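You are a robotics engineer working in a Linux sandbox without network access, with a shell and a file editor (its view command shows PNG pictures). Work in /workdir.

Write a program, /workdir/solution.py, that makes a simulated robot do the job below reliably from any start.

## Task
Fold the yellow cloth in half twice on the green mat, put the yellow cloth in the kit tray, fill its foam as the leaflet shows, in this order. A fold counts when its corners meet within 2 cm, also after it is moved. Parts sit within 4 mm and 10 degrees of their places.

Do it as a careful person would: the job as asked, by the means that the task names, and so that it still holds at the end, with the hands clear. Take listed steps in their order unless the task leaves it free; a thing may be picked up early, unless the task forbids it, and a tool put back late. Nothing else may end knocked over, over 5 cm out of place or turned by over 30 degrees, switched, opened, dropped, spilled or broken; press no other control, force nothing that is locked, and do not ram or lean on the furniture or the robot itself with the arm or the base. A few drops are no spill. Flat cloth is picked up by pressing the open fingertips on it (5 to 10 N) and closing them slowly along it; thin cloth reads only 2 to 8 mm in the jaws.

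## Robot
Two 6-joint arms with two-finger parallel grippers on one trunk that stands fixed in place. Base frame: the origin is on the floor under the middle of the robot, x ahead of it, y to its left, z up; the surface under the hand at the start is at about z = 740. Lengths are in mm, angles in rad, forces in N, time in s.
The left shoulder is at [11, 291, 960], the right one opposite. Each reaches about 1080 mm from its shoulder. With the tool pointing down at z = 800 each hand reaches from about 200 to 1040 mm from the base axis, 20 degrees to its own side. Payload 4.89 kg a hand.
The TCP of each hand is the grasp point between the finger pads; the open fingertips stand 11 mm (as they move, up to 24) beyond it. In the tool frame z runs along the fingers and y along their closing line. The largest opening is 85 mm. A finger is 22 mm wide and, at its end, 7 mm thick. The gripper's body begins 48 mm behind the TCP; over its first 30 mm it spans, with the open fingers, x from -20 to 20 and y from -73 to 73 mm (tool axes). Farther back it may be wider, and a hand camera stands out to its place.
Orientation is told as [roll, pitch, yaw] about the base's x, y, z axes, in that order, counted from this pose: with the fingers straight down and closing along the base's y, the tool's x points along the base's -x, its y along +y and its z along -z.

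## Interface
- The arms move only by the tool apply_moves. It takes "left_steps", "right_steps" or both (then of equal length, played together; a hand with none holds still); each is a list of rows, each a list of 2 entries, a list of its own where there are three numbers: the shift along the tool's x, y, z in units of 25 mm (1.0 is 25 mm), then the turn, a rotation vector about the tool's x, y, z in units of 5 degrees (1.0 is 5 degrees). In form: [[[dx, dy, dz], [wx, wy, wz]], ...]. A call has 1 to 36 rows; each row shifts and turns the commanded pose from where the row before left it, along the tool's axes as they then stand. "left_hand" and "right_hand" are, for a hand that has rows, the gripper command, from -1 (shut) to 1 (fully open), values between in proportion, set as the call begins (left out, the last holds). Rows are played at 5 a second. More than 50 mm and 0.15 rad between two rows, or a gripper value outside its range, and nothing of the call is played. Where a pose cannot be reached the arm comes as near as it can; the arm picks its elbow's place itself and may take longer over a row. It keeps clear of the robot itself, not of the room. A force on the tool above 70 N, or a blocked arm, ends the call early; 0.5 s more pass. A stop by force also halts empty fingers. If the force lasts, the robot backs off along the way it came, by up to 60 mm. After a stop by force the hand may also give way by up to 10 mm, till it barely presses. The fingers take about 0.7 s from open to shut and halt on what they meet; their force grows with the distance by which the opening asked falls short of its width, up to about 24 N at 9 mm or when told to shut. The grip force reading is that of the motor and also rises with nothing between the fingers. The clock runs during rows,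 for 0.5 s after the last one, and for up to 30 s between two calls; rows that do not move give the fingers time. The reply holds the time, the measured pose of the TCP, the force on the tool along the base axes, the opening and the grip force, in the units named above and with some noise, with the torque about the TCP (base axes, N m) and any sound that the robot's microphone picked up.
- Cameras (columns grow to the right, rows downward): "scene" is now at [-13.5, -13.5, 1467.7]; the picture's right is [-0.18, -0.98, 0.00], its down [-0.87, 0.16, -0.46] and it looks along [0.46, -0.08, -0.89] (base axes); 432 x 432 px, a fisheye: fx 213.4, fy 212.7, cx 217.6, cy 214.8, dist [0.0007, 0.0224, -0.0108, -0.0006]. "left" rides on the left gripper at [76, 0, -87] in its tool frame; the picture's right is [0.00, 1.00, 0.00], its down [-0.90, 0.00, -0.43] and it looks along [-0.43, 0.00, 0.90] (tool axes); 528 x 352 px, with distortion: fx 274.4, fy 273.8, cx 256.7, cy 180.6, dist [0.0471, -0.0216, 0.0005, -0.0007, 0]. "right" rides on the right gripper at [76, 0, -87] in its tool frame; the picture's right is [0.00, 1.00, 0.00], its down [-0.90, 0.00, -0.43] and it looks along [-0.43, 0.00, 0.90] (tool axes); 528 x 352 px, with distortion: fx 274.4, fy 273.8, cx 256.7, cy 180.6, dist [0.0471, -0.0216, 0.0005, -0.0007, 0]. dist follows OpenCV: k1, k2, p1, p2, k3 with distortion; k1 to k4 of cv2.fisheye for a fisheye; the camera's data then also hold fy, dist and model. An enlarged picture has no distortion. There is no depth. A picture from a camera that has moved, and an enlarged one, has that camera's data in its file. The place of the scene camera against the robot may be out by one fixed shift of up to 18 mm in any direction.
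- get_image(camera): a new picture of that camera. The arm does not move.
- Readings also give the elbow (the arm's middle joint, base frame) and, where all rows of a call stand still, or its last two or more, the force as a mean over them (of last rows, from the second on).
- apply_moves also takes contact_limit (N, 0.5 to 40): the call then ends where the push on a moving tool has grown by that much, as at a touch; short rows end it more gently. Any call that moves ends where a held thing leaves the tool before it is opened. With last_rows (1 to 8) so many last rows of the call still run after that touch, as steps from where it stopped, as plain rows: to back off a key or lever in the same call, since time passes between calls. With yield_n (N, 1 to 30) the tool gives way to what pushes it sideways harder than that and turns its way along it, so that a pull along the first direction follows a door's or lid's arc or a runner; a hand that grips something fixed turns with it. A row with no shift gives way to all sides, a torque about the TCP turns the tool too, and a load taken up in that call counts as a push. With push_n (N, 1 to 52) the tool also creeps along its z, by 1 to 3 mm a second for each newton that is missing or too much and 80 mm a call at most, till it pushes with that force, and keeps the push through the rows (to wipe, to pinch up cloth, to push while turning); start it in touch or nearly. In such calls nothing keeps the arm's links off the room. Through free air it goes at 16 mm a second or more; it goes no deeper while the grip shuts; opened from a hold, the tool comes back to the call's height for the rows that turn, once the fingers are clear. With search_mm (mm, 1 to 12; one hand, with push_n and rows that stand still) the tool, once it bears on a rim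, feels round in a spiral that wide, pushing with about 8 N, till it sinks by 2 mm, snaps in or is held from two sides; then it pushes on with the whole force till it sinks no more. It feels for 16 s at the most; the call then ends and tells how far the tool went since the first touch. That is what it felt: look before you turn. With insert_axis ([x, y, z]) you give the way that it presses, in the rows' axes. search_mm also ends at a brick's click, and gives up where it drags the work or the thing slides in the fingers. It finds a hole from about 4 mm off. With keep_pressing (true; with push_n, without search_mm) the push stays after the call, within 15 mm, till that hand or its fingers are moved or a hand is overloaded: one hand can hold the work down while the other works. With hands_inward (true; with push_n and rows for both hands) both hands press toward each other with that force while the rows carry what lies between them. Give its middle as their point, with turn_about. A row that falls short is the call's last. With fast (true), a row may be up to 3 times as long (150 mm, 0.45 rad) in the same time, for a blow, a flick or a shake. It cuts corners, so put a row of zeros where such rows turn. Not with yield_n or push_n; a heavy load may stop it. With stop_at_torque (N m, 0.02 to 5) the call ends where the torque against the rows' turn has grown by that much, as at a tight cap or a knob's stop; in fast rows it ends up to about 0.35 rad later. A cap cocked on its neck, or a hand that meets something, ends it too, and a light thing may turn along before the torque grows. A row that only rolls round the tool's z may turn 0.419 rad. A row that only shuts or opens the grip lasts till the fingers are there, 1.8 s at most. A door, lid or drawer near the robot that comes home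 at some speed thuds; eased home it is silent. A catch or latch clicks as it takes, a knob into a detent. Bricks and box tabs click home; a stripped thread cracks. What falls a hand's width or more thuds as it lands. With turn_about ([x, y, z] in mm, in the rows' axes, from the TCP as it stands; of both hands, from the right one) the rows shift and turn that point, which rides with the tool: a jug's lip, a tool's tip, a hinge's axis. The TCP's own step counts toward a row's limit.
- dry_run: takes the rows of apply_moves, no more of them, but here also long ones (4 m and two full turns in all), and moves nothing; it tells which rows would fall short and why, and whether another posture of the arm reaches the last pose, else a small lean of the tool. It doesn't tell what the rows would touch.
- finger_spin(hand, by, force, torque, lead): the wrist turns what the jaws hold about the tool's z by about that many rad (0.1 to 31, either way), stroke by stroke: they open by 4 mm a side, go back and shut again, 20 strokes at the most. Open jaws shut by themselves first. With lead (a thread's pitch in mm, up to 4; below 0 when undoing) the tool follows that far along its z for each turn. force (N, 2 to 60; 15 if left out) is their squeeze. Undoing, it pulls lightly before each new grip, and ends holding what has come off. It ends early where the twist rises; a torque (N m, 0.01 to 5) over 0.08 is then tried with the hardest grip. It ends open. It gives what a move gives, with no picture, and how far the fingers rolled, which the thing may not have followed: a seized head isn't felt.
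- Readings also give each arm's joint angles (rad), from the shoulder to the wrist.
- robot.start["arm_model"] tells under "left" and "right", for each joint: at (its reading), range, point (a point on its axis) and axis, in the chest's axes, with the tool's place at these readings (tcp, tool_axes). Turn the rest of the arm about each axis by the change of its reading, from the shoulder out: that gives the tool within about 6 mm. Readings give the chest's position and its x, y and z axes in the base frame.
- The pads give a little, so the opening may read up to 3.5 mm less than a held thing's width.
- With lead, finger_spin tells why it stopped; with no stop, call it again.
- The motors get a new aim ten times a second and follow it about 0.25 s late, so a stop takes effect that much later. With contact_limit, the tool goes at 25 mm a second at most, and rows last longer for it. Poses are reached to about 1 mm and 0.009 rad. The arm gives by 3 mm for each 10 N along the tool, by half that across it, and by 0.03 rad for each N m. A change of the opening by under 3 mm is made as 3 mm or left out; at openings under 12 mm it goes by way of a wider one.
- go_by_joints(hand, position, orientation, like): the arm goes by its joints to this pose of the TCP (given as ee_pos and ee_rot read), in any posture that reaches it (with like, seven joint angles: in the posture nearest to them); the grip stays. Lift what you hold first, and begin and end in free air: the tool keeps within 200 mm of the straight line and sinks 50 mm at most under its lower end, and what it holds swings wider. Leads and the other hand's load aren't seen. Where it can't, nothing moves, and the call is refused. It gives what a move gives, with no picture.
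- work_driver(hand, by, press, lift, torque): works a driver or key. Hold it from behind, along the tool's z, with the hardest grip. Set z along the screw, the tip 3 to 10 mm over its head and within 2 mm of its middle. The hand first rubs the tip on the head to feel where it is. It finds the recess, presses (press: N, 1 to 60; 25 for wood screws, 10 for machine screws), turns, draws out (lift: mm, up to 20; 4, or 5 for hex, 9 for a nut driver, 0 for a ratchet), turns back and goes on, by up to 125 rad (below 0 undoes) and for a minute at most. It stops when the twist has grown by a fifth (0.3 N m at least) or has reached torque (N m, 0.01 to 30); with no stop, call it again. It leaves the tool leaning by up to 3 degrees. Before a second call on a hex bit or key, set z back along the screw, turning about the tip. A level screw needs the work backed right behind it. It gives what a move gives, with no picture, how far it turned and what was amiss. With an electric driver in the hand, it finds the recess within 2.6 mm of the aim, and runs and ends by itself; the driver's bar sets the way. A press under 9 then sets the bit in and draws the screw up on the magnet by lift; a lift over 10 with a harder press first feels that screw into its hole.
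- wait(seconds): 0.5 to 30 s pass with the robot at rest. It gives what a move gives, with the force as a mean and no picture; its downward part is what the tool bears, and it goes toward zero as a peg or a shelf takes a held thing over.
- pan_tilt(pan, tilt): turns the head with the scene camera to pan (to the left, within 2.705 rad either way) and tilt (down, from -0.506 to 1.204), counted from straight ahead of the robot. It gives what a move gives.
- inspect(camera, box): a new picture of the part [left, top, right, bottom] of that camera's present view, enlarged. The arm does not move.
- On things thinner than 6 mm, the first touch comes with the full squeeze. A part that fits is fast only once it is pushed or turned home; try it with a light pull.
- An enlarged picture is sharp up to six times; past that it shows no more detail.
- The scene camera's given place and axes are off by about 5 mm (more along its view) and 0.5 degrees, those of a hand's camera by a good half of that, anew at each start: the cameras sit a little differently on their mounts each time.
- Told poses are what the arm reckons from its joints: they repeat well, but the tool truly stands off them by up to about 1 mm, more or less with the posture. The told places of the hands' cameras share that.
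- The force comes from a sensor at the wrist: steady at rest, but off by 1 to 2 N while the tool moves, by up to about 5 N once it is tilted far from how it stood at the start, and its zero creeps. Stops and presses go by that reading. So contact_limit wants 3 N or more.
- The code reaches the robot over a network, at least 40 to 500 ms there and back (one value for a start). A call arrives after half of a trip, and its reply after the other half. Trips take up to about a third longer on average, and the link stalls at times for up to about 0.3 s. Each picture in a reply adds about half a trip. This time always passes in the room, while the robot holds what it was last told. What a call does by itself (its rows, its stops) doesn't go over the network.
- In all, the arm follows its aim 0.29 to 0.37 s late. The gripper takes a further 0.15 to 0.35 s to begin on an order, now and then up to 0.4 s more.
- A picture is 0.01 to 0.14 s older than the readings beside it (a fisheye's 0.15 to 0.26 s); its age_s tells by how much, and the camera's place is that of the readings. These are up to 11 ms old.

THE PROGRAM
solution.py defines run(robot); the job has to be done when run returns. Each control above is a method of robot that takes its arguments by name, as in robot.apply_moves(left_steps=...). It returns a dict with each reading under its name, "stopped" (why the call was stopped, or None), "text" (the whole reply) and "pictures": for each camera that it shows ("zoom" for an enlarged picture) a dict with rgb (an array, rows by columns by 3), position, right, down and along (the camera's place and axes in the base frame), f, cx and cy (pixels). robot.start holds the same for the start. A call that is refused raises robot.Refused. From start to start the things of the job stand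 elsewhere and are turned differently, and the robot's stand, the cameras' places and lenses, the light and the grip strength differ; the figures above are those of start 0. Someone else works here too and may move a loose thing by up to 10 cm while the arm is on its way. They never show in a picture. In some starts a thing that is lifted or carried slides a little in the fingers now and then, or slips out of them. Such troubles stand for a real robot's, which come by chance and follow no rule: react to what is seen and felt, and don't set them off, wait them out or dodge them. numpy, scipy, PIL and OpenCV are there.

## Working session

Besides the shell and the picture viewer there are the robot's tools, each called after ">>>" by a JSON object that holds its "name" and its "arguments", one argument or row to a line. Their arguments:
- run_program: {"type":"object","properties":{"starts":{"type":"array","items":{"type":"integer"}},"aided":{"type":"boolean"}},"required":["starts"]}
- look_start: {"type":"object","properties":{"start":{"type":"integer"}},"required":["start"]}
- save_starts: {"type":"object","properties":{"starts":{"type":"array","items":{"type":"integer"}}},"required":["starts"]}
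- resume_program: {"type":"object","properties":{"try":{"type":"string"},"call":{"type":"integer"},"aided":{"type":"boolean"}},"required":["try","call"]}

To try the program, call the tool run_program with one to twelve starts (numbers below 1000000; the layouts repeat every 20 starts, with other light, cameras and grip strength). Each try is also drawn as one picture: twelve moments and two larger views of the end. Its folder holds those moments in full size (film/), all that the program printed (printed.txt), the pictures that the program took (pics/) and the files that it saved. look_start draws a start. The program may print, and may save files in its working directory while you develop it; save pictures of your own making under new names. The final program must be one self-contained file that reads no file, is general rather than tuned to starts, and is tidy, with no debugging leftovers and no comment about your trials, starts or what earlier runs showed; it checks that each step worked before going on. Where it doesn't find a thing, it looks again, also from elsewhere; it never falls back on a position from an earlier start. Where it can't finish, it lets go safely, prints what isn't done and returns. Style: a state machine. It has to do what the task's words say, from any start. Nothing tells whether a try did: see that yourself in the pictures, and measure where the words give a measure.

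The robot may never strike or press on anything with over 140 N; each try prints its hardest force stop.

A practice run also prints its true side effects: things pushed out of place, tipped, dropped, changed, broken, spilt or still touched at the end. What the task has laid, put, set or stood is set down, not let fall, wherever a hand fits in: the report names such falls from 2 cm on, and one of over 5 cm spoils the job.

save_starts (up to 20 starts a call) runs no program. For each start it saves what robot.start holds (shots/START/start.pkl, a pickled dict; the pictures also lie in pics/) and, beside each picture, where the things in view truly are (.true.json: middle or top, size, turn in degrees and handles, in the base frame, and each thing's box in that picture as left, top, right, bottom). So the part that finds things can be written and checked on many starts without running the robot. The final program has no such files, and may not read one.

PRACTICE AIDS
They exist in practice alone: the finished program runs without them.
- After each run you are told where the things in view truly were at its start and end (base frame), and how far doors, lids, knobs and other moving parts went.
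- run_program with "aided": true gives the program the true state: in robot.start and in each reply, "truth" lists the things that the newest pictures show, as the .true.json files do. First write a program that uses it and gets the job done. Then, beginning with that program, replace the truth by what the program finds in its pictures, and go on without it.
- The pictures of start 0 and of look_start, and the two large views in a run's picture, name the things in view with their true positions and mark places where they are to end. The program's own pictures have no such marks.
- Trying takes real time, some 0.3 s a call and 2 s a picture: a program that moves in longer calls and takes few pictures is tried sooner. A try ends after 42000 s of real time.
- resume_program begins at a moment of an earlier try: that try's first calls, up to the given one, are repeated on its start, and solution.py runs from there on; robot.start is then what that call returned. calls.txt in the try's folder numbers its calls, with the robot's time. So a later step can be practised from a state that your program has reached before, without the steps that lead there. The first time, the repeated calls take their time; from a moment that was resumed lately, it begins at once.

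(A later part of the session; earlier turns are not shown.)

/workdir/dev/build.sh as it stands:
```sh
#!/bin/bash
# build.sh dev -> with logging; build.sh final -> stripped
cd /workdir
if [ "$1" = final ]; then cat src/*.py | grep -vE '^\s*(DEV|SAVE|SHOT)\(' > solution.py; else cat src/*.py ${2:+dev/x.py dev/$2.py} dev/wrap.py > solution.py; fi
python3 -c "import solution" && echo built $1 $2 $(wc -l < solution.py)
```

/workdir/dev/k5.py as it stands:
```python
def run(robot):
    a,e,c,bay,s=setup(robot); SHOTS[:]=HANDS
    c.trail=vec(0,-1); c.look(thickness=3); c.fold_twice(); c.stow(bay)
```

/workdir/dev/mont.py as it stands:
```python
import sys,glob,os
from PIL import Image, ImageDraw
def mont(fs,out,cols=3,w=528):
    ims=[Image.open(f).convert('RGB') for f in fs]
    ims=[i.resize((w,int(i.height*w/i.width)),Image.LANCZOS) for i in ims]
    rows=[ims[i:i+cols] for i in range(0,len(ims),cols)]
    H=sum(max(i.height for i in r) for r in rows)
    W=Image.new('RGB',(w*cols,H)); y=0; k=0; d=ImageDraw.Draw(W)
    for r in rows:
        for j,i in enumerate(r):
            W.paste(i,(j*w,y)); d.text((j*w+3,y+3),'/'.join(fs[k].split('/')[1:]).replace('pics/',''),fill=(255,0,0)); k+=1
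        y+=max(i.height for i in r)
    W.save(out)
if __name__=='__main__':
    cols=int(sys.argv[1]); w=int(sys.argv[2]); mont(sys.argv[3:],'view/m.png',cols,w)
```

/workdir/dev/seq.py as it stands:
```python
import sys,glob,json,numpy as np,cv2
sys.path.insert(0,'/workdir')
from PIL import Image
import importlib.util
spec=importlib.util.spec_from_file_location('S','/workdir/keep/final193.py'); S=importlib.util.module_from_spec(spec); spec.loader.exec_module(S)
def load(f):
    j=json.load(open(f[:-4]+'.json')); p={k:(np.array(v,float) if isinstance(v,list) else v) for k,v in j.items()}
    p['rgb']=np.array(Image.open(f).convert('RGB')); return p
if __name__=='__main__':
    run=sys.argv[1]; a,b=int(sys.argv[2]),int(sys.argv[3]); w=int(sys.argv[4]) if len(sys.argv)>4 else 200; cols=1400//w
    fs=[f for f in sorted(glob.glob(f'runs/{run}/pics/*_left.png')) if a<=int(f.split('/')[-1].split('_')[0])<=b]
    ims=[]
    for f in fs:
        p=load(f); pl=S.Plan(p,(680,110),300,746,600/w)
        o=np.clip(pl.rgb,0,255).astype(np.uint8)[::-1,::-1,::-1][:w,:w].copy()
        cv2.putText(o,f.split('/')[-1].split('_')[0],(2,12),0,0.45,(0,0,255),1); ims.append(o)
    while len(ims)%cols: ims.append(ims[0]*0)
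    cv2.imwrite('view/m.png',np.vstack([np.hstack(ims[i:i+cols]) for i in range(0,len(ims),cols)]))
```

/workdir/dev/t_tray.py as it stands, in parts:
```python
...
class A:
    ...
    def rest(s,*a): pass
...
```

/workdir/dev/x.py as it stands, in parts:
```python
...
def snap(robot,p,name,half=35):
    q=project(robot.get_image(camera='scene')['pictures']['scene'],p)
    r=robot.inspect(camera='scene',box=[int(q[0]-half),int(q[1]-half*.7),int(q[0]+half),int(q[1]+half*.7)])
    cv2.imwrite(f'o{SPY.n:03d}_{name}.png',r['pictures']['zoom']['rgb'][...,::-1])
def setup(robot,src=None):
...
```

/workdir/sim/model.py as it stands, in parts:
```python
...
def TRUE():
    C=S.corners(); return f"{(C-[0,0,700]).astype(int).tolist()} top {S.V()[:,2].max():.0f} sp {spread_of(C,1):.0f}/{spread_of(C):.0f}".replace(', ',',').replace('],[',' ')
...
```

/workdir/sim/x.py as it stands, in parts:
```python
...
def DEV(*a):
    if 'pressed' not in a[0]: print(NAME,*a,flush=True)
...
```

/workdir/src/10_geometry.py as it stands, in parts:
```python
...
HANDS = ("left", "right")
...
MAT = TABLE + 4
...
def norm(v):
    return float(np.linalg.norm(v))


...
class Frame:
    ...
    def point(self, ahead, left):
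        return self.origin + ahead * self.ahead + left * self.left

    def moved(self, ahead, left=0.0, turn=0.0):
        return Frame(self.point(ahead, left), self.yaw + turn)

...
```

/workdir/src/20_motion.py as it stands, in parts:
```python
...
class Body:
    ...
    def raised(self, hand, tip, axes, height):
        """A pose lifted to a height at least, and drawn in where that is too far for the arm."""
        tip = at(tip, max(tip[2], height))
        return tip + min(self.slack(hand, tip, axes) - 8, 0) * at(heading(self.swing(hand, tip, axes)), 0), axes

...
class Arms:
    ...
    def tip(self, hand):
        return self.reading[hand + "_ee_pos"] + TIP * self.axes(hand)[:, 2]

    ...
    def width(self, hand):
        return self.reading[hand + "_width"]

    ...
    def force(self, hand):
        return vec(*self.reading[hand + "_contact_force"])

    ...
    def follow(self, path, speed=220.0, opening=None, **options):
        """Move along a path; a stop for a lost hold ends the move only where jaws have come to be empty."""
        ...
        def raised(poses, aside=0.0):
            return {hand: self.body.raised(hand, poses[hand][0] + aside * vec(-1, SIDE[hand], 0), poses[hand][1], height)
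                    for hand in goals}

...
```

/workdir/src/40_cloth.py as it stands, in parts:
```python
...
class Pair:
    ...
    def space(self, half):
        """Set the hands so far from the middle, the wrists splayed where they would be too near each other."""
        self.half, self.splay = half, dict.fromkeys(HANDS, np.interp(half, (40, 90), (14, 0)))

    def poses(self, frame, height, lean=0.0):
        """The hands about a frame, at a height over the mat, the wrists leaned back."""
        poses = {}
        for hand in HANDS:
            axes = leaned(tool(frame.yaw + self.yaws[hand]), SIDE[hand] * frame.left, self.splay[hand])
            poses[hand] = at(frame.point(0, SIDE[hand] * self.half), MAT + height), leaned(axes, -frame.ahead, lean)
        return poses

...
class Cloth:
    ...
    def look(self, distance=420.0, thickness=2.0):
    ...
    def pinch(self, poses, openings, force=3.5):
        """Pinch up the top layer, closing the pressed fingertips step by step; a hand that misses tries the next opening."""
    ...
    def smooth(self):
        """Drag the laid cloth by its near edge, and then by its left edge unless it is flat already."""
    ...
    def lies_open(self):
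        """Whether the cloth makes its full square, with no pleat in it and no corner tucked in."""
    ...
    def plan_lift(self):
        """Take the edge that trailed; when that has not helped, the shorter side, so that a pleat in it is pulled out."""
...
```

```bash
cd /workdir && grep -vE "pressed|  pat |dragged|tray " runs/196_start143/res.txt | cut -c1-150 | sed -E 's/([0-9]\.[0-9])[0-9]+/\1/g' | head -150
```

```text
0 STATE survey [[511,310,749],[575,24,745],[811,58,745],[792,336,745]] top 763 sp 392
8 STATE inspect [[511,310,749],[575,24,745],[811,58,745],[792,336,745]] top 763 sp 392
11 look 83167 [298. 307.] 10.1 [[511,310,749],[575,24,745],[811,58,745],[792,336,745]] top 763 sp 392
11 STATE shake_out [[511,310,749],[575,24,745],[811,58,745],[792,336,745]] top 763 sp 392
25   take {'left': (7.7, 33.6), 'right': (2.9, 40.0)} [[511,288,748],[568,42,745],[817,73,745],[800,331,745]] top 768 sp 374
27   gap 271 1.0 [6.7, 2.9] [[555,-38,811],[555,-39,1006],[583,244,1030],[563,221,816]] top 1048 sp 358
30 STATE smooth [[678,-53,749],[851,-39,747],[882,247,745],[668,240,745]] top 763 sp 363
33 look 70770 [247. 304.] 2.3 [[678,-53,749],[851,-39,747],[882,247,745],[668,240,745]] top 763 sp 363
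46 look 78635 [299. 294.] 6.1 [[544,-57,749],[833,-33,745],[781,248,760],[530,168,753]] top 773 sp 386
55 STATE inspect [[575,12,749],[838,81,745],[765,358,762],[575,226,754]] top 767 sp 395
58 look 79568 [289. 304.] 14.4 [[575,12,749],[838,81,745],[765,358,762],[575,226,754]] top 767 sp 395
58 STATE shake_out [[575,12,749],[838,81,745],[765,358,762],[575,226,754]] top 767 sp 395
74   take {'left': (1.7, 40.0), 'right': (1.9, 40.3)} [[592,23,745],[838,81,745],[759,355,761],[577,231,747]] top 761 sp 372
76   gap 230 -1.0 [1.7, 1.9] [[807,-13,1005],[806,-4,808],[857,224,813],[779,206,988]] top 1045 sp 309
79 STATE smooth [[517,-12,741],[727,-8,745],[703,266,767],[547,220,754]] top 767 sp 335
82 look 68740 [255. 291.] 0.4 [[517,-12,741],[727,-8,745],[703,266,767],[547,220,754]] top 767 sp 335
82 STATE inspect [[517,-12,741],[727,-8,745],[703,266,767],[547,220,754]] top 767 sp 335
85 look 68779 [255. 291.] 0.0 [[517,-12,741],[727,-8,745],[703,266,767],[547,220,754]] top 767 sp 335
85 STATE shake_out [[517,-12,741],[727,-8,745],[703,266,767],[547,220,754]] top 767 sp 335
103   take {'left': (2.4, 40.1), 'right': (2.4, 39.0)} [[524,-14,741],[715,-9,745],[677,264,770],[554,217,751]] top 770 sp 319
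105   gap 279 1.0 [2.4, 2.4] [[564,-37,814],[556,-38,993],[582,245,1016],[586,228,823]] top 1047 sp 347
108 STATE smooth [[657,-43,748],[844,-35,757],[865,245,745],[654,241,745]] top 762 sp 355
111 look 71403 [244. 307.] 0.0 [[657,-43,748],[844,-35,757],[865,245,745],[654,241,745]] top 762 sp 355
124 look 79590 [301. 294.] 5.1 [[526,-44,747],[816,-37,745],[776,246,759],[525,172,751]] top 775 sp 383
133 STATE inspect [[539,35,746],[806,65,745],[765,349,761],[567,251,751]] top 761 sp 387
136 look 80074 [289. 307.] 6.5 [[539,35,746],[806,65,745],[765,349,761],[567,251,751]] top 761 sp 387
136 STATE shake_out [[539,35,746],[806,65,745],[765,349,761],[567,251,751]] top 761 sp 387
152   take {'left': (2.9, 4.5), 'right': (6.0, 16.6)} [[523,56,751],[806,72,745],[774,329,759],[572,235,755]] top 760 sp 371
154   gap 271 1.0 [2.9, 2.4] [[561,-53,1046],[570,232,994],[545,232,817],[585,-23,823]] top 1046 sp 366
157 STATE smooth [[910,-46,751],[857,217,753],[660,229,762],[658,-40,745]] top 769 sp 372
160 look 71890 [259. 307.] 2.8 [[910,-46,751],[857,217,753],[660,229,762],[658,-40,745]] top 769 sp 372
173 look 85532 [303. 295.] 0.2 [[816,-48,751],[816,232,745],[530,224,761],[534,-46,745]] top 761 sp 396
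173   diagonals 804.0 across 292.0 spans [284. 292. 300. 293. 299.] tuck [1.8, 8.9, 2.5, 5.7]
182 STATE inspect [[807,62,753],[807,332,745],[535,324,762],[545,52,745]] top 762 sp 383
185 look 82149 [290. 306.] 1.7 [[807,62,753],[807,332,745],[535,324,762],[545,52,745]] top 762 sp 383
185 STATE shake_out [[807,62,753],[807,332,745],[535,324,762],[545,52,745]] top 762 sp 383
202   take {'left': (4.8, 9.2), 'right': (2.4, 39.7)} [[807,62,753],[797,344,745],[560,322,758],[556,61,745]] top 769 sp 372
204   gap 266 -1.0 [4.3, 2.4] [[823,-38,819],[807,238,818],[792,234,1016],[820,-25,997]] top 1046 sp 337
207 STATE smooth [[712,-37,750],[711,251,745],[506,233,741],[526,-24,750]] top 761 sp 340
210 look 69348 [242. 299.] -0.2 [[712,-37,750],[711,251,745],[506,233,741],[526,-24,750]] top 761 sp 340
210 STATE inspect [[712,-37,750],[711,251,745],[506,233,741],[526,-24,750]] top 761 sp 340
213 look 69399 [242. 299.] -0.2 [[712,-37,750],[711,251,745],[506,233,741],[526,-24,750]] top 761 sp 340
213 STATE shake_out [[712,-37,750],[711,251,745],[506,233,741],[526,-24,750]] top 761 sp 340
228   take {'left': (2.4, 40.2), 'right': (2.4, 39.2)} [[706,-36,752],[701,252,745],[509,229,741],[529,-27,748]] top 761 sp 330
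230   gap 280 1.0 [2.4, 2.4] [[568,-42,994],[553,243,991],[532,228,821],[558,-28,816]] top 1047 sp 323
233 STATE smooth [[837,-44,745],[853,237,748],[666,231,760],[653,-35,745]] top 760 sp 338
236 look 71058 [246. 308.] -0.8 [[837,-44,745],[853,237,748],[666,231,760],[653,-35,745]] top 760 sp 338
248 look 87284 [302. 301.] -1.5 [[814,-43,745],[819,246,745],[533,235,760],[522,-33,743]] top 760 sp 407
248   diagonals 811.9 across 295.4 spans [283. 299. 300. 296. 301.] tuck [2.1, 8.9, 3.2, 5.3]
248 STATE inspect [[814,-43,745],[819,246,745],[533,235,760],[522,-33,743]] top 760 sp 407
251 look 87067 [302. 301.] -1.6 [[814,-43,745],[819,246,745],[533,235,760],[522,-33,743]] top 760 sp 407
251   diagonals 811.8 across 295.4 spans [282. 298. 299. 295. 301.] tuck [1.4, 7.4, 3.9, 4.6]
251 STATE uncurl [[814,-43,745],[819,246,745],[533,235,760],[522,-33,743]] top 760 sp 407
251   diagonals 811.8 across 295.4 spans [282. 298. 299. 295. 301.] tuck [1.4, 7.4, 3.9, 4.6]
251 STATE fold_once [[814,-43,745],[819,246,745],[533,235,760],[522,-33,743]] top 760 sp 407
264   take {'left': (2.9, 4.4), 'right': (1.9, 39.8)} [[800,-42,745],[806,248,745],[549,234,760],[537,-33,745]] top 763 sp 389
268   hangs [2.9, 1.9] [[826,-32,762],[809,249,769],[800,235,766],[823,-26,761]] top 903 sp 282
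269   laid [[711,-34,754],[712,255,745],[707,232,745],[710,-29,751]] top 767 sp 289
269 STATE fold_twice [[711,-34,754],[712,255,745],[707,232,745],[710,-29,751]] top 767 sp 289
282   met [3.6, 1.9] [[711,221,749],[708,257,745],[704,232,745],[696,229,751]] top 780 sp 36
290   zipped [3.6, 1.9] [[708,226,749],[708,257,745],[703,232,745],[696,232,751]] top 774 sp 31
294   hangs [3.6, 1.9] [[835,247,761],[808,250,765],[804,228,768],[835,234,765]] top 908 sp 37
295   laid [[708,249,751],[707,258,745],[701,233,745],[709,237,752]] top 787 sp 26
308 look 22842 [157. 155.] -2.0 [[707,249,751],[707,258,745],[701,233,745],[711,237,750]] top 768 sp 26
312   gap seen 24.8 [[707,249,751],[707,258,745],[701,233,745],[711,237,750]] top 768 sp 26
315   patted [[708,249,751],[707,258,745],[701,233,745],[712,237,750]] top 768 sp 26
319   drawn 36.8 4.3 [ 0.  -0.8  4.2] [[709,257,751],[707,260,745],[701,233,745],[714,250,750]] top 767 sp 28
323 look 22881 [155. 157.] -2.8 [[710,258,753],[704,261,745],[701,233,745],[713,251,751]] top 766 sp 28
327   gap seen 15.1 [[710,258,753],[704,261,745],[701,233,745],[713,251,751]] top 766 sp 28
331   drawn 32.0 3.8 [ 0.6 -0.7  2.6] [[710,264,754],[704,261,745],[701,233,745],[714,260,755]] top 768 sp 34
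335 look 23020 [157. 155.] -2.4 [[711,263,753],[704,261,745],[701,233,745],[714,261,753]] top 768 sp 33
339   gap seen 4.7 [[711,263,753],[704,261,745],[701,233,745],[714,261,753]] top 768 sp 33
339 STATE stow [[711,263,753],[704,261,745],[701,233,745],[714,261,753]] top 768 sp 33
345 look 23068 [157. 155.] -2.4 [[711,263,753],[704,261,745],[701,233,745],[714,261,753]] top 768 sp 33
359   shut [2.4, 1.9] [[711,263,753],[704,261,745],[701,233,745],[714,259,752]] top 766 sp 33
361   behind 0.9 1.0 [2.4, 1.9]
367 look 23095 [156. 157.] -3.5 [[710,261,752],[704,261,745],[701,233,745],[713,255,751]] top 766 sp 30
371   gap seen 6.9 [[710,261,752],[704,261,745],[701,233,745],[713,255,751]] top 766 sp 30
374   patted [[709,261,749],[706,263,745],[701,233,745],[713,256,749]] top 766 sp 30
378   drawn 32.0 4.2 [ 0.2 -2.   3.2] [[711,263,748],[707,264,745],[701,233,745],[714,260,749]] top 768 sp 32
382 look 23139 [156. 156.] -4.4 [[710,264,749],[708,264,745],[701,233,745],[714,261,749]] top 767 sp 33
386   gap seen 4.3 [[710,264,749],[708,264,745],[701,233,745],[714,261,749]] top 767 sp 33
399   shut [2.4, 1.9] [[710,263,748],[708,264,745],[701,233,745],[716,255,746]] top 763 sp 32
401   behind 0.9 1.0 [1.9, 1.9]
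407 look 23272 [155. 157.] -3.9 [[707,264,747],[707,264,745],[701,233,745],[713,256,745]] top 764 sp 32
411   gap seen 7.4 [[707,264,747],[707,264,745],[701,233,745],[713,256,745]] top 764 sp 32
414   patted [[707,264,747],[707,264,745],[701,233,745],[713,256,746]] top 764 sp 32
418   drawn 32.0 3.9 [ 0.3 -1.6  3.4] [[708,267,748],[707,265,745],[701,233,745],[714,263,748]] top 767 sp 35
422 look 23356 [157. 157.] -4.8 [[707,267,747],[707,265,745],[701,233,745],[714,260,746]] top 766 sp 35
426   gap seen 6.8 [[707,267,747],[707,265,745],[701,233,745],[714,260,746]] top 766 sp 35
439   shut [2.4, 1.9] [[708,266,747],[707,265,745],[701,233,745],[715,255,747]] top 765 sp 34
441   behind 0.9 1.0 [1.9, 1.9]
447 look 23388 [156. 158.] -6.2 [[707,264,747],[706,264,745],[701,232,745],[714,254,746]] top 763 sp 33
451   gap seen 9.1 [[707,264,747],[706,264,745],[701,232,745],[714,254,746]] top 763 sp 33
454   patted [[707,265,747],[706,264,745],[701,232,745],[714,254,746]] top 763 sp 34
458   drawn 32.0 3.5 [ 0.1 -0.6  2.8] [[707,268,747],[707,264,745],[701,232,745],[715,261,748]] top 766 sp 37
462 look 23384 [157. 158.] -7.0 [[708,268,746],[707,264,745],[701,232,745],[715,260,746]] top 766 sp 37
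466   gap seen 5.8 [[708,268,746],[707,264,745],[701,232,745],[715,260,746]] top 766 sp 37
480   shut [2.4, 2.4] [[708,265,747],[707,262,745],[701,230,745],[714,254,747]] top 765 sp 36
482   behind 0.9 1.0 [1.9, 1.9]
488 look 23464 [156. 159.] -7.4 [[708,265,747],[707,262,745],[701,230,745],[714,254,747]] top 764 sp 36
492   gap seen 9.6 [[708,265,747],[707,262,745],[701,230,745],[714,254,747]] top 764 sp 36
495   patted [[708,265,747],[707,262,745],[701,230,745],[714,254,747]] top 764 sp 36
499   drawn 32.0 3.4 [0.7 0.  2.9] [[709,267,747],[707,262,745],[701,230,745],[714,261,747]] top 766 sp 38
503 look 23396 [157. 158.] -8.2 [[709,268,746],[707,262,745],[701,230,745],[714,260,746]] top 766 sp 39
507   gap seen 5.9 [[709,268,746],[707,262,745],[701,230,745],[714,260,746]] top 766 sp 39
507 FAIL stow the fingers do not get under the folded cloth
507 STATE release [[709,268,746],[707,262,745],[701,230,745],[714,260,746]] top 766 sp 39
509 STATE inspect [[709,268,746],[707,262,745],[701,230,745],[714,260,746]] top 766 sp 39
512 look 23488 [156. 158.] -7.6 [[709,268,746],[707,262,745],[701,230,745],[714,260,746]] top 766 sp 39
512 STATE shake_out [[709,268,746],[707,262,745],[701,230,745],[714,260,746]] top 766 sp 39
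522   take {'left': (4.1, 39.9), 'right': (7.2, 16.2)} [[692,271,746],[703,264,745],[701,230,745],[689,264,749]] top 790 sp 42
524   gap 129 1.0 [3.6, 1.7] [[568,185,1005],[583,99,797],[581,17,895],[576,175,1010]] top 1047 sp 226
527 STATE smooth [[853,191,745],[634,77,745],[784,27,747],[849,176,746]] top 799 sp 247
530 look 37701 [287. 176.] 34.0 [[853,191,745],[634,77,745],[784,27,747],[849,176,746]] top 799 sp 247
530 STATE inspect [[853,191,745],[634,77,745],[784,27,747],[849,176,746]] top 799 sp 247
533 look 37426 [287. 176.] 34.0 [[853,191,745],[634,77,745],[784,27,747],[849,176,746]] top 799 sp 247
533 STATE shake_out [[853,191,745],[634,77,745],[784,27,747],[849,176,746]] top 799 sp 247
548   take {'left': (2.4, 39.8), 'right': (2.9, 39.8)} [[857,192,745],[642,76,745],[779,24,753],[849,175,748]] top 779 sp 244
550   gap 136 -1.0 [2.4, 2.4] [[842,178,819],[819,166,992],[798,54,941],[821,14,786]] top 1046 sp 256
553 STATE smooth [[710,182,745],[524,167,746],[586,64,746],[729,-29,745]] top 771 sp 284
556 look 49750 [267. 235.] -0.7 [[710,182,745],[524,167,746],[586,64,746],[729,-29,745]] top 771 sp 284
556 STATE inspect [[710,182,745],[524,167,746],[586,64,746],[729,-29,745]] top 771 sp 284
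559 look 49687 [267. 235.] -0.6 [[710,182,745],[524,167,746],[586,64,746],[729,-29,745]] top 771 sp 284
559 STATE shake_out [[710,182,745],[524,167,746],[586,64,746],[729,-29,745]] top 771 sp 284
575   take {'left': (2.4, 39.6), 'right': (2.9, 4.8)} [[692,180,745],[524,166,748],[585,64,745],[710,-34,745]] top 770 sp 273
577   gap 281 1.0 [2.4, 2.9] [[563,254,1004],[570,231,807],[537,-23,816],[556,-40,1004]] top 1046 sp 336
580 STATE smooth [[855,253,745],[640,250,745],[666,-26,765],[849,-40,748]] top 765 sp 357
583 look 74918 [260. 308.] -0.4 [[855,253,745],[640,250,745],[666,-26,765],[849,-40,748]] top 765 sp 357
595 look 84636 [299. 299.] 0.0 [[802,253,745],[514,252,741],[529,-21,760],[796,-37,745]] top 760 sp 404
595   diagonals 798.3 across 291.0 spans [286. 297. 296. 294. 280.] tuck [8.5, 2.8, 3.6, 1.4]
603 STATE inspect [[803,360,745],[511,357,741],[533,82,761],[786,66,745]] top 761 sp 400
606 look 84921 [296. 307.] -2.0 [[803,360,745],[511,357,741],[533,82,761],[786,66,745]] top 761 sp 400
606   diagonals 798.3 across 302.6 spans [290. 304. 287. 294. 272.] tuck [8.2, 3.2, 4.6, 1.1]
606 STATE shake_out [[803,360,745],[511,357,741],[533,82,761],[786,66,745]] top 761 sp 400
622   take {'left': (2.4, 39.3), 'right': (4.1, 8.2)} [[802,340,745],[510,343,741],[532,106,756],[788,74,745]] top 766 sp 387
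624   gap 253 1.0 [2.4, 4.1] [[557,235,809],[560,-42,823],[578,-20,1018],[553,237,989]] top 1045 sp 330
627 STATE smooth [[660,215,745],[715,-58,745],[923,-16,768],[834,227,748]] top 811 sp 351
630 look 66802 [243. 302.] 3.9 [[668,213,745],[717,-63,741],[927,-42,757],[843,203,746]] top 771 sp 364
642 look 84276 [306. 294.] 5.2 [[542,205,745],[585,-68,741],[844,-44,759],[825,204,745]] top 763 sp 392
651 STATE inspect [[533,309,745],[583,18,745],[830,67,759],[812,316,745]] top 761 sp 383
654 look 82962 [298. 306.] 6.5 [[533,309,745],[583,18,745],[830,67,759],[812,316,745]] top 761 sp 383
654 STATE shake_out [[533,309,745],[583,18,745],[830,67,759],[812,316,745]] top 761 sp 383
669   take {'left': (2.4, 39.5), 'right': (2.9, 3.9)} [[553,320,745],[591,26,745],[831,76,759],[792,325,745]] top 763 sp 370
671   gap 279 -1.0 [2.4, 2.9] [[781,259,1026],[819,-28,994],[837,-18,832],[796,229,822]] top 1046 sp 343
674 STATE smooth [[487,258,741],[526,-32,746],[698,-25,760],[715,247,745]] top 765 sp 354
677 look 68504 [243. 300.] 0.0 [[487,258,741],[526,-32,746],[698,-25,760],[715,247,745]] top 765 sp 354
677 STATE inspect [[487,258,741],[526,-32,746],[698,-25,760],[715,247,745]] top 765 sp 354
680 look 68491 [243. 300.] 0.0 [[487,258,741],[526,-32,746],[698,-25,760],[715,247,745]] top 765 sp 354
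680 STATE shake_out [[487,258,741],[526,-32,746],[698,-25,760],[715,247,745]] top 765 sp 354
```

```bash
cd /workdir && grep -vE "pressed|  pat |dragged|tray |STATE" runs/196_start143/res.txt | cut -c1-150 | sed -E 's/([0-9]\.[0-9])[0-9]+/\1/g' | awk '$1>680' | head -50; cd runs/196_start143; ls o*look.png | tr '\n' ' '; cd ../..; python3 dev/mont.py 3 460 runs/196_start143/o{046,124,173,185,251,595}_look.png
```

```text
695   take {'left': (2.4, 39.8), 'right': (3.1, 39.8)} [[487,257,741],[527,-32,746],[671,-22,760],[710,241,745]] top 762 sp 335
697   gap 259 1.0 [2.4, 3.1] [[562,237,812],[564,-37,832],[582,-27,1019],[554,237,993]] top 1045 sp 336
703 look 68716 [242. 299.] 2.7 [[658,233,745],[682,-55,745],[865,-17,745],[840,239,747]] top 765 sp 334
715 look 80616 [302. 288.] 1.6 [[526,227,745],[555,7,755],[813,-35,771],[818,240,745]] top 779 sp 389
725 look 83391 [296. 305.] 4.8 [[521,334,744],[558,43,745],[808,74,768],[815,350,745]] top 768 sp 400
740   take {'left': (1.9, 11.8), 'right': (2.4, 39.3)} [[517,312,742],[553,57,745],[819,106,751],[809,339,745]] top 759 sp 381
742   gap 278 1.0 [1.9, 2.4] [[551,-41,810],[555,-40,992],[581,245,1011],[575,225,811]] top 1045 sp 351
748 look 70720 [245. 306.] 0.9 [[654,-40,745],[846,-36,753],[834,245,749],[656,247,745]] top 761 sp 341
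759 look 85680 [301. 296.] 0.6 [[521,-43,745],[815,-39,745],[799,233,765],[522,237,744]] top 765 sp 403
759   diagonals 803.4 across 294.2 spans [290. 292. 297. 281. 298.] tuck [7.4, 3.2, 4.6, 0.7]
762 look 85763 [300. 297.] 0.9 [[521,-43,745],[815,-39,745],[799,233,765],[522,237,744]] top 765 sp 403
762   diagonals 802.7 across 295.2 spans [290. 292. 298. 281. 299.] tuck [7.4, 3.9, 4.6, 1.1]
762   diagonals 802.7 across 295.2 spans [290. 292. 298. 281. 299.] tuck [7.4, 3.9, 4.6, 1.1]
772   take {'left': (2.4, 15.9), 'right': (1.9, 39.6)} [[537,-45,745],[800,-38,745],[783,236,767],[540,245,745]] top 767 sp 384
776   hangs [2.4, 1.9] [[808,-24,756],[810,-12,770],[848,238,757],[829,248,776]] top 903 sp 274
777   laid [[714,-27,745],[702,-22,746],[715,238,767],[691,259,757]] top 770 sp 287
790   met [3.6, 1.9] [[714,217,764],[708,206,763],[715,239,765],[691,258,757]] top 781 sp 55
796   zipped [3.6, 2.9] [[712,218,763],[707,206,763],[711,241,766],[690,259,757]] top 775 sp 56
800   hangs [3.6, 2.4] [[847,243,763],[845,237,771],[846,241,756],[835,258,779]] top 906 sp 31
801   laid [[712,241,766],[696,238,764],[712,245,764],[686,262,757]] top 775 sp 35
814 look 22472 [159. 155.] -1.2 [[713,242,767],[697,241,765],[711,248,763],[684,263,756]] top 774 sp 37
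818   gap seen 21.9 [[713,242,767],[697,241,765],[711,248,763],[684,263,756]] top 774 sp 37
821   patted [[714,242,757],[698,242,758],[706,248,762],[684,263,756]] top 775 sp 37
825   drawn 33.9 3.3 [ 1.1 -1.1  1.6] [[710,252,764],[698,241,760],[705,254,759],[686,269,746]] top 773 sp 34
829 look 22060 [158. 152.] -0.5 [[712,251,763],[700,239,762],[706,253,760],[685,267,753]] top 771 sp 33
833   gap seen 11.7 [[712,251,763],[700,239,762],[706,253,760],[685,267,753]] top 771 sp 33
837   drawn 32.0 3.6 [ 0.3 -2.6  2.9] [[708,250,762],[697,242,760],[705,255,758],[684,266,751]] top 775 sp 31
841 look 21793 [157. 149.] 0.0 [[712,258,759],[701,241,760],[708,251,762],[685,267,754]] top 773 sp 31
845   gap seen 2.2 [[712,258,759],[701,241,760],[708,251,762],[685,267,754]] top 773 sp 31
851 look 21778 [157. 149.] 0.5 [[712,258,759],[701,241,760],[708,251,762],[685,267,754]] top 773 sp 31
866   shut [3.6, 8.4] [[704,246,762],[694,235,764],[707,246,765],[685,265,755]] top 772 sp 33
868   behind 0.0 1.0 [3.6, 8.4]
870   hangs [3.1, 8.4] [[834,-136,809],[838,-147,814],[841,-144,802],[823,-131,815]] top 944 sp 26
879 look 21000 [151. 149.] -2.1 [[691,-151,770],[685,-160,766],[686,-151,765],[674,-133,752]] top 776 sp 32
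883   gap seen 15.1 [[691,-151,770],[685,-160,766],[686,-151,765],[674,-133,752]] top 776 sp 32
886   patted [[694,-151,760],[691,-158,759],[685,-145,758],[674,-132,750]] top 776 sp 32
890   drawn 32.0 4.0 [ 0.8 -1.2  4.2] [[694,-141,760],[690,-147,760],[685,-137,755],[673,-128,747]] top 777 sp 29
894 look 21103 [153. 150.] -0.4 [[693,-141,762],[690,-148,761],[685,-138,758],[673,-125,750]] top 776 sp 31
898   gap seen 11.8 [[693,-141,762],[690,-148,761],[685,-138,758],[673,-125,750]] top 776 sp 31
902   drawn 32.0 4.1 [ 0.6 -0.7  5. ] [[692,-128,759],[691,-137,758],[685,-129,755],[672,-122,747]] top 778 sp 27
906 look 21309 [152. 150.] -0.4 [[693,-131,765],[689,-135,762],[686,-129,758],[672,-118,750]] top 777 sp 29
910   gap seen 11.9 [[693,-131,765],[689,-135,762],[686,-129,758],[672,-118,750]] top 777 sp 29
o011_look.png o033_look.png o046_look.png o058_look.png o082_look.png o085_look.png o111_look.png o124_look.png o136_look.png o160_look.png o173_look.png o185_look.png o210_look.png o213_look.png o236_look.png o248_look.png o251_look.png o308_look.png o323_look.png o335_look.png o345_look.png o367_look.png o382_look.png o407_look.png o422_look.png o447_look.png o462_look.png o488_look.png o503_look.png o512_look.png o530_look.png o533_look.png o556_look.png o559_look.png o583_look.png o595_look.png o606_look.png o630_look.png o642_look.png o654_look.png o677_look.png o680_look.png o703_look.png o715_look.png o725_look.png o748_look.png o759_look.png o762_look.png o814_look.png o829_look.png o841_look.png o851_look.png o879_look.png o894_look.png o906_look.png 
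```

View /workdir/view/m.png

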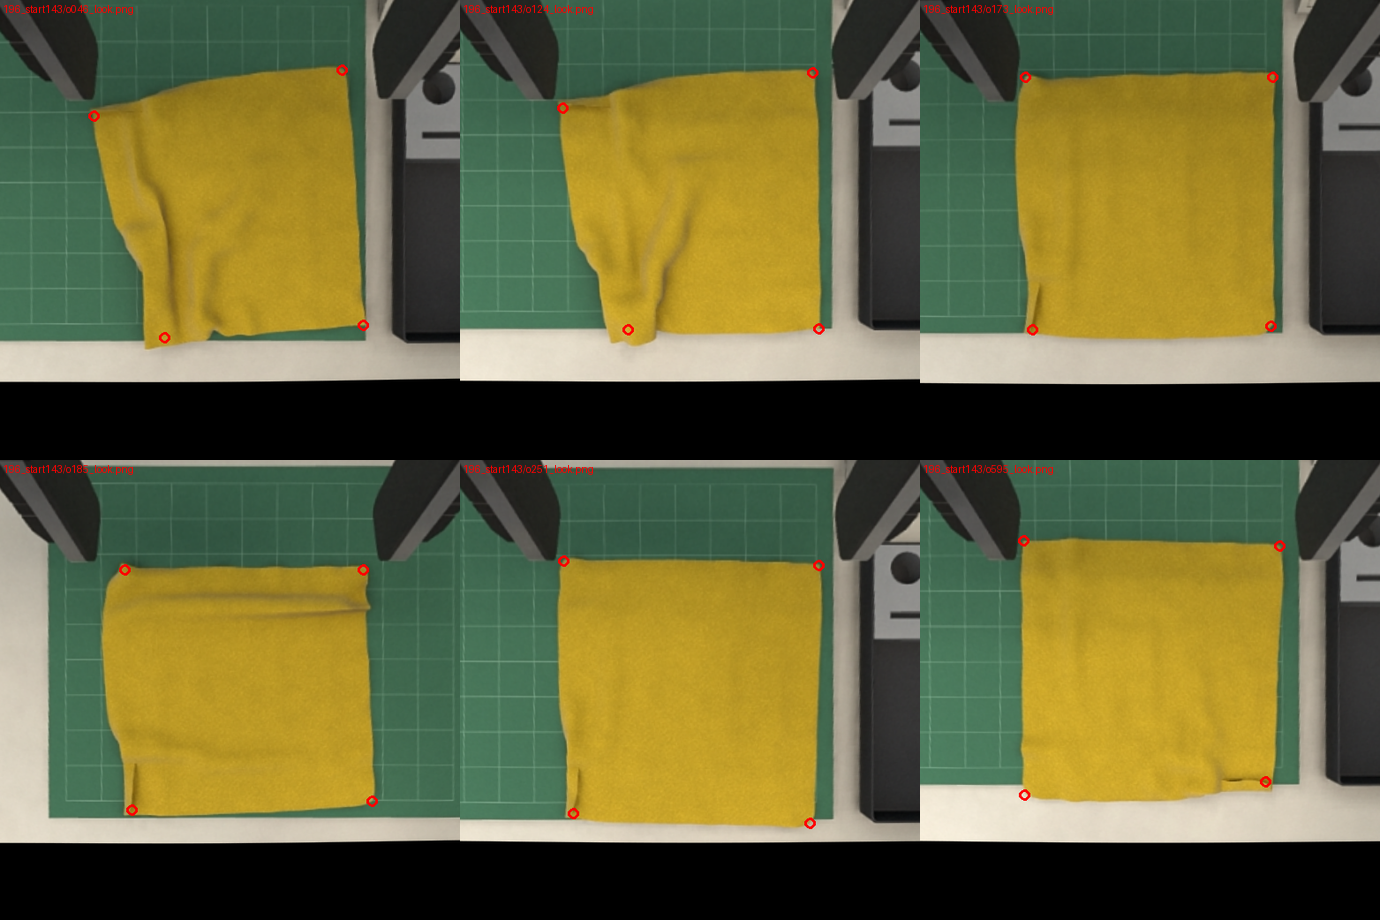

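```bash
cd /workdir; cat > dev/k4.py <<'E'

def lay(c,pair,onward,hang,lean):
    a=c.arms
    a.follow([pair.poses(hang.moved(onward * run), height, lean if height > 180 else 10) for run, height in
                          ((-15, 255), (30, 212), (160, 75), (240, 28), (320, 10))], speed=150)
    a.rest(HANDS, 4, 26)
    beyond = pair.poses(hang.moved(onward * 365), 0, 10)
    a.follow([{hand: a.body.raised(hand, *beyond[hand], MAT + height) for hand in HANDS} for height in (16, 60)], speed=90)
    c.place, c.trail = hang.point(onward * 215, 0), -onward * hang.ahead
def run(robot):
    a,e,c,bay,s=setup(robot)
    c.look(); c.FLAP=20; c.shakes=3
    grips,pair,onward,path=c.plan_lift()
    c.pinch(grips,(30,34,38)); a.follow(path)
    hang,lean=c.hang[onward],0 if onward>0 else 22
    for lim in (3,4,5):
        pair.space(150); a.follow([pair.poses(hang,290,lean)],speed=10,contact_limit=lim); a.rest(HANDS,3)
        DEV('pull',norm(a.tip('left')-a.tip('right')),[(a.force(h),a.width(h)) for h in HANDS],TRUE())
        snap(robot,(a.tip('left')+a.tip('right'))/2,'pull',60)
    pair.space(138); a.follow([pair.poses(hang,290,lean)],speed=20)
    lay(c,pair,onward,hang,lean); c.smooth(); c.look(); DEV(c.lies_open())
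E
bash dev/build.sh dev k4
```

```text
built dev k4 1794
```

>>> {"name": "resume_program", "arguments": {
  "try": "194_start143",
  "call": 277,
  "aided": true
}}

```text
start 143: the program ran to its end; ended at 685 s after 66 calls; force stops 0; side effects: none; picture: runs/197_start143/film.png
truly, at the start (base frame, mm): yellow cloth middle [759.0, 264.0, 759.0], its own corners [[720.0, 332.0, 761.0], [681.0, 265.0, 745.0], [849.0, 172.0, 746.0], [891.0, 317.0, 745.0]], 32% lying open; green mat top [725.0, 180.0, 744.0], turned 90.0 degrees; kit tray top [630.0, -190.0, 744.0], turned -90.0 degrees; blue spray bottle middle [647.0, -430.0, 789.0], turned -131.0 degrees; red primer bottle middle [664.0, -379.0, 774.0], turned -6.0 degrees; green wax tube middle [808.0, -373.0, 780.0], turned 58.0 degrees; pocket squeegee middle [559.0, -345.0, 789.0], turned -90.0 degrees; felt block middle [470.0, -422.0, 770.0], turned -134.0 degrees; kit tray middle [680.0, -190.0, 755.0], turned -90.0 degrees
truly, at the end (base frame, mm): yellow cloth middle [609.0, 112.0, 746.0], its own corners [[473.0, -35.0, 741.0], [756.0, -28.0, 745.0], [753.0, 229.0, 745.0], [474.0, 260.0, 741.0]], 94% lying open; green mat top [725.0, 180.0, 744.0], turned 90.0 degrees; kit tray top [630.0, -190.0, 744.0], turned -90.0 degrees; blue spray bottle middle [647.0, -430.0, 789.0], turned -131.0 degrees; red primer bottle middle [664.0, -379.0, 774.0], turned -6.0 degrees; green wax tube middle [808.0, -373.0, 780.0], turned 58.0 degrees; pocket squeegee middle [559.0, -345.0, 789.0], turned -90.0 degrees; felt block middle [470.0, -422.0, 770.0], turned -134.0 degrees; kit tray middle [680.0, -190.0, 755.0], turned -90.0 degrees
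```

```bash
cd /workdir && cat runs/197_start143/res.txt | sed -E 's/([0-9]\.[0-9])[0-9]+/\1/g' | cut -c1-200; python3 dev/mont.py 3 460 $(ls runs/197_start143/o*pull.png) $(ls runs/197_start143/o*look.png | tail -3)
```

```text
5 look 83214 [298. 307.] 10.2 [[511,310,749],[575,24,745],[811,58,745],[792,336,745]] top 763 sp 392
12   pressed {'left': 2.2, 'right': 1.6}
16   take {'left': (0.7, 39.4), 'right': (0.0, 31.9)} [[511,308,746],[575,24,745],[811,58,745],[793,333,745]] top 763 sp 391
24   pressed {'left': 2.3, 'right': 1.6}
30   take {'left': (0.0, 31.8), 'right': (1.9, 39.9)} [[519,289,746],[570,28,745],[815,64,745],[803,345,745]] top 766 sp 393
38   pressed {'left': 2.3}
43   take {'left': (2.4, 16.7)} [[519,289,746],[570,28,745],[818,70,745],[799,345,745]] top 766 sp 391
46 pull 262.5 [(array([-0.5, -0.9,  1.5]), 2.4), (array([-0.2,  2.9,  0.2]), 1.7)] [[813,-38,1020],[803,-22,759],[792,209,768],[810,258,1023]] top 1039 sp 385
50 pull 264.5 [(array([-0.4, -2.2,  1.4]), 2.4), (array([ 0.1,  4. , -0.1]), 1.7)] [[812,-39,1021],[802,-23,760],[791,209,769],[809,259,1023]] top 1039 sp 386
54 pull 265.6 [(array([-0.8, -3.3,  1.5]), 2.4), (array([-0.2,  5. , -0.2]), 1.7)] [[813,-40,1021],[803,-23,760],[792,208,769],[810,258,1024]] top 1039 sp 386
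63 look 82544 [291. 303.] 0.5 [[473,-35,741],[756,-28,745],[753,229,745],[474,260,741]] top 765 sp 403
66 look 82550 [291. 303.] 0.5 [[473,-35,741],[756,-28,745],[753,229,745],[474,260,741]] top 765 sp 403
66 False
```

View /workdir/view/m.png

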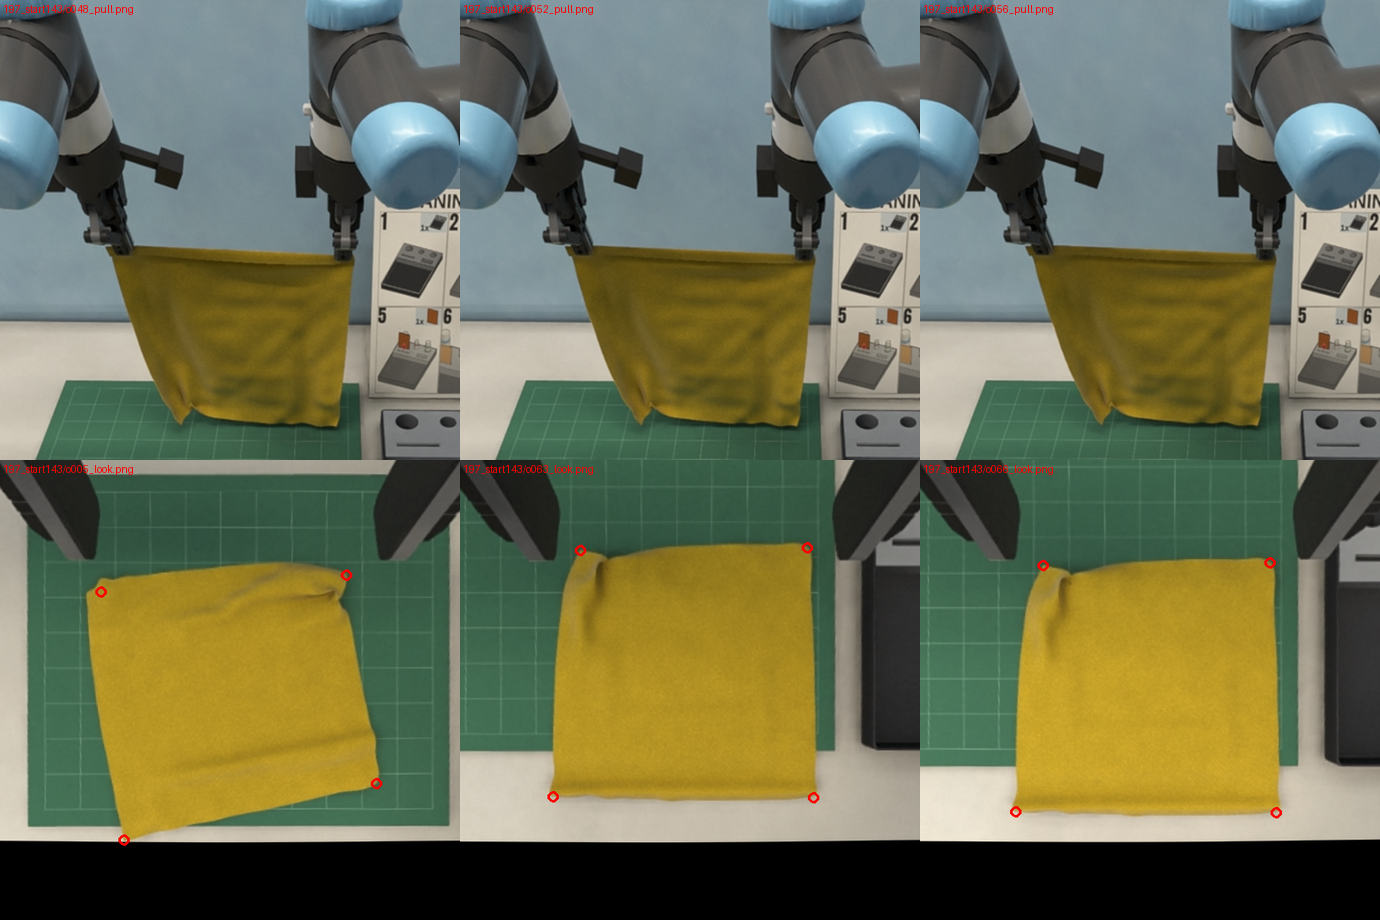

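```bash
cd /workdir && tail -2 runs/197_start143/calls.txt; sed -e 's/c.shakes=3/c.trail=heading(0)/' -e 's/(30,34,38)/(36,39,42)/' -e 's/for lim in (3,4,5)/for lim in (3,7,11,16)/' dev/k4.py > dev/k5.py; bash dev/build.sh dev k5
```

```text
342 684.7 s apply_moves
343 685.0 s get_image
built dev k5 1794
```

>>> {"name": "resume_program", "arguments": {
  "try": "197_start143",
  "call": 343,
  "aided": true
}}

```text
start 143: the program ran to its end; ended at 775 s after 56 calls; force stops 0; side effects: none; picture: runs/198_start143/film.png
truly, at the start (base frame, mm): yellow cloth middle [759.0, 264.0, 759.0], its own corners [[720.0, 332.0, 761.0], [681.0, 265.0, 745.0], [849.0, 172.0, 746.0], [891.0, 317.0, 745.0]], 32% lying open; green mat top [725.0, 180.0, 744.0], turned 90.0 degrees; kit tray top [630.0, -190.0, 744.0], turned -90.0 degrees; blue spray bottle middle [647.0, -430.0, 789.0], turned -131.0 degrees; red primer bottle middle [664.0, -379.0, 774.0], turned -6.0 degrees; green wax tube middle [808.0, -373.0, 780.0], turned 58.0 degrees; pocket squeegee middle [559.0, -345.0, 789.0], turned -90.0 degrees; felt block middle [470.0, -422.0, 770.0], turned -134.0 degrees; kit tray middle [680.0, -190.0, 755.0], turned -90.0 degrees
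truly, at the end (base frame, mm): yellow cloth middle [644.0, 111.0, 746.0], its own corners [[497.0, -31.0, 741.0], [788.0, -35.0, 745.0], [786.0, 244.0, 762.0], [504.0, 263.0, 741.0]], 97% lying open; green mat top [725.0, 180.0, 744.0], turned 90.0 degrees; kit tray top [630.0, -190.0, 744.0], turned -90.0 degrees; blue spray bottle middle [647.0, -430.0, 789.0], turned -131.0 degrees; red primer bottle middle [664.0, -379.0, 774.0], turned -6.0 degrees; green wax tube middle [808.0, -373.0, 780.0], turned 58.0 degrees; pocket squeegee middle [559.0, -345.0, 789.0], turned -90.0 degrees; felt block middle [470.0, -422.0, 770.0], turned -134.0 degrees; kit tray middle [680.0, -190.0, 755.0], turned -90.0 degrees
```

```bash
cd /workdir && cat runs/198_start143/res.txt | sed -E 's/([0-9]\.[0-9])[0-9]+/\1/g' | cut -c1-200; python3 dev/mont.py 3 460 $(ls runs/198_start143/o*pull.png) $(ls runs/198_start143/o*look.png | tail -3|head -2)
```

```text
5 look 82548 [291. 303.] 0.6 [[473,-35,741],[756,-28,745],[753,229,745],[474,260,741]] top 765 sp 403
11   pressed {'left': 2.2, 'right': 1.8}
15   take {'left': (1.9, 40.2), 'right': (2.4, 40.1)} [[487,-41,741],[750,-28,745],[747,232,745],[481,256,741]] top 769 sp 391
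18 pull 267.1 [(array([-0.5, -2.1,  0.4]), 1.9), (array([1.2, 1.9, 0.6]), 2.4)] [[565,-32,787],[557,-37,1018],[568,246,1030],[574,241,786]] top 1045 sp 369
22 pull 270.4 [(array([-0.3, -4.2,  0.9]), 1.9), (array([1.1, 4.5, 0.5]), 2.4)] [[566,-31,788],[557,-38,1018],[568,248,1030],[564,236,785]] top 1046 sp 369
26 pull 272.9 [(array([-0.5, -7.2, -0.2]), 1.9), (array([0.8, 7.5, 0.9]), 2.4)] [[559,-32,789],[556,-38,1018],[569,250,1031],[561,236,784]] top 1046 sp 372
30 pull 274.4 [(array([ -0.4, -10.1,   0.2]), 1.9), (array([ 0.7, 10.8,  0.9]), 2.4)] [[558,-33,790],[555,-39,1019],[568,250,1032],[560,235,784]] top 1046 sp 372
39 look 81549 [289. 304.] -1.6 [[628,-37,745],[868,-39,746],[916,236,745],[635,260,745]] top 761 sp 397
48   pressed {'left': 2.0, 'right': 1.5}
49   dragged [array([4.3, 0.5, 6.7]), array([ 4.8, -0.1,  6.5])] [[499,-34,741],[791,-35,745],[786,244,762],[503,263,741]] top 762 sp 414
53 look 86098 [298. 299.] -1.5 [[497,-31,741],[788,-35,745],[786,244,762],[504,263,741]] top 762 sp 412
53   diagonals 813.5 across 296.3 spans [297. 296. 296. 284. 293.] tuck [5.3, 3.9, 3.9, 0.7]
56 look 85957 [298. 298.] -1.2 [[497,-31,741],[788,-35,745],[786,244,762],[504,263,741]] top 762 sp 412
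56   diagonals 812.7 across 297.0 spans [297. 296. 296. 284. 293.] tuck [4.6, 3.2, 3.2, 0.4]
56 True
```

```bash
cd /workdir; python3 dev/seq.py 193_start137 50 520 200
```

```text
(no output)
```

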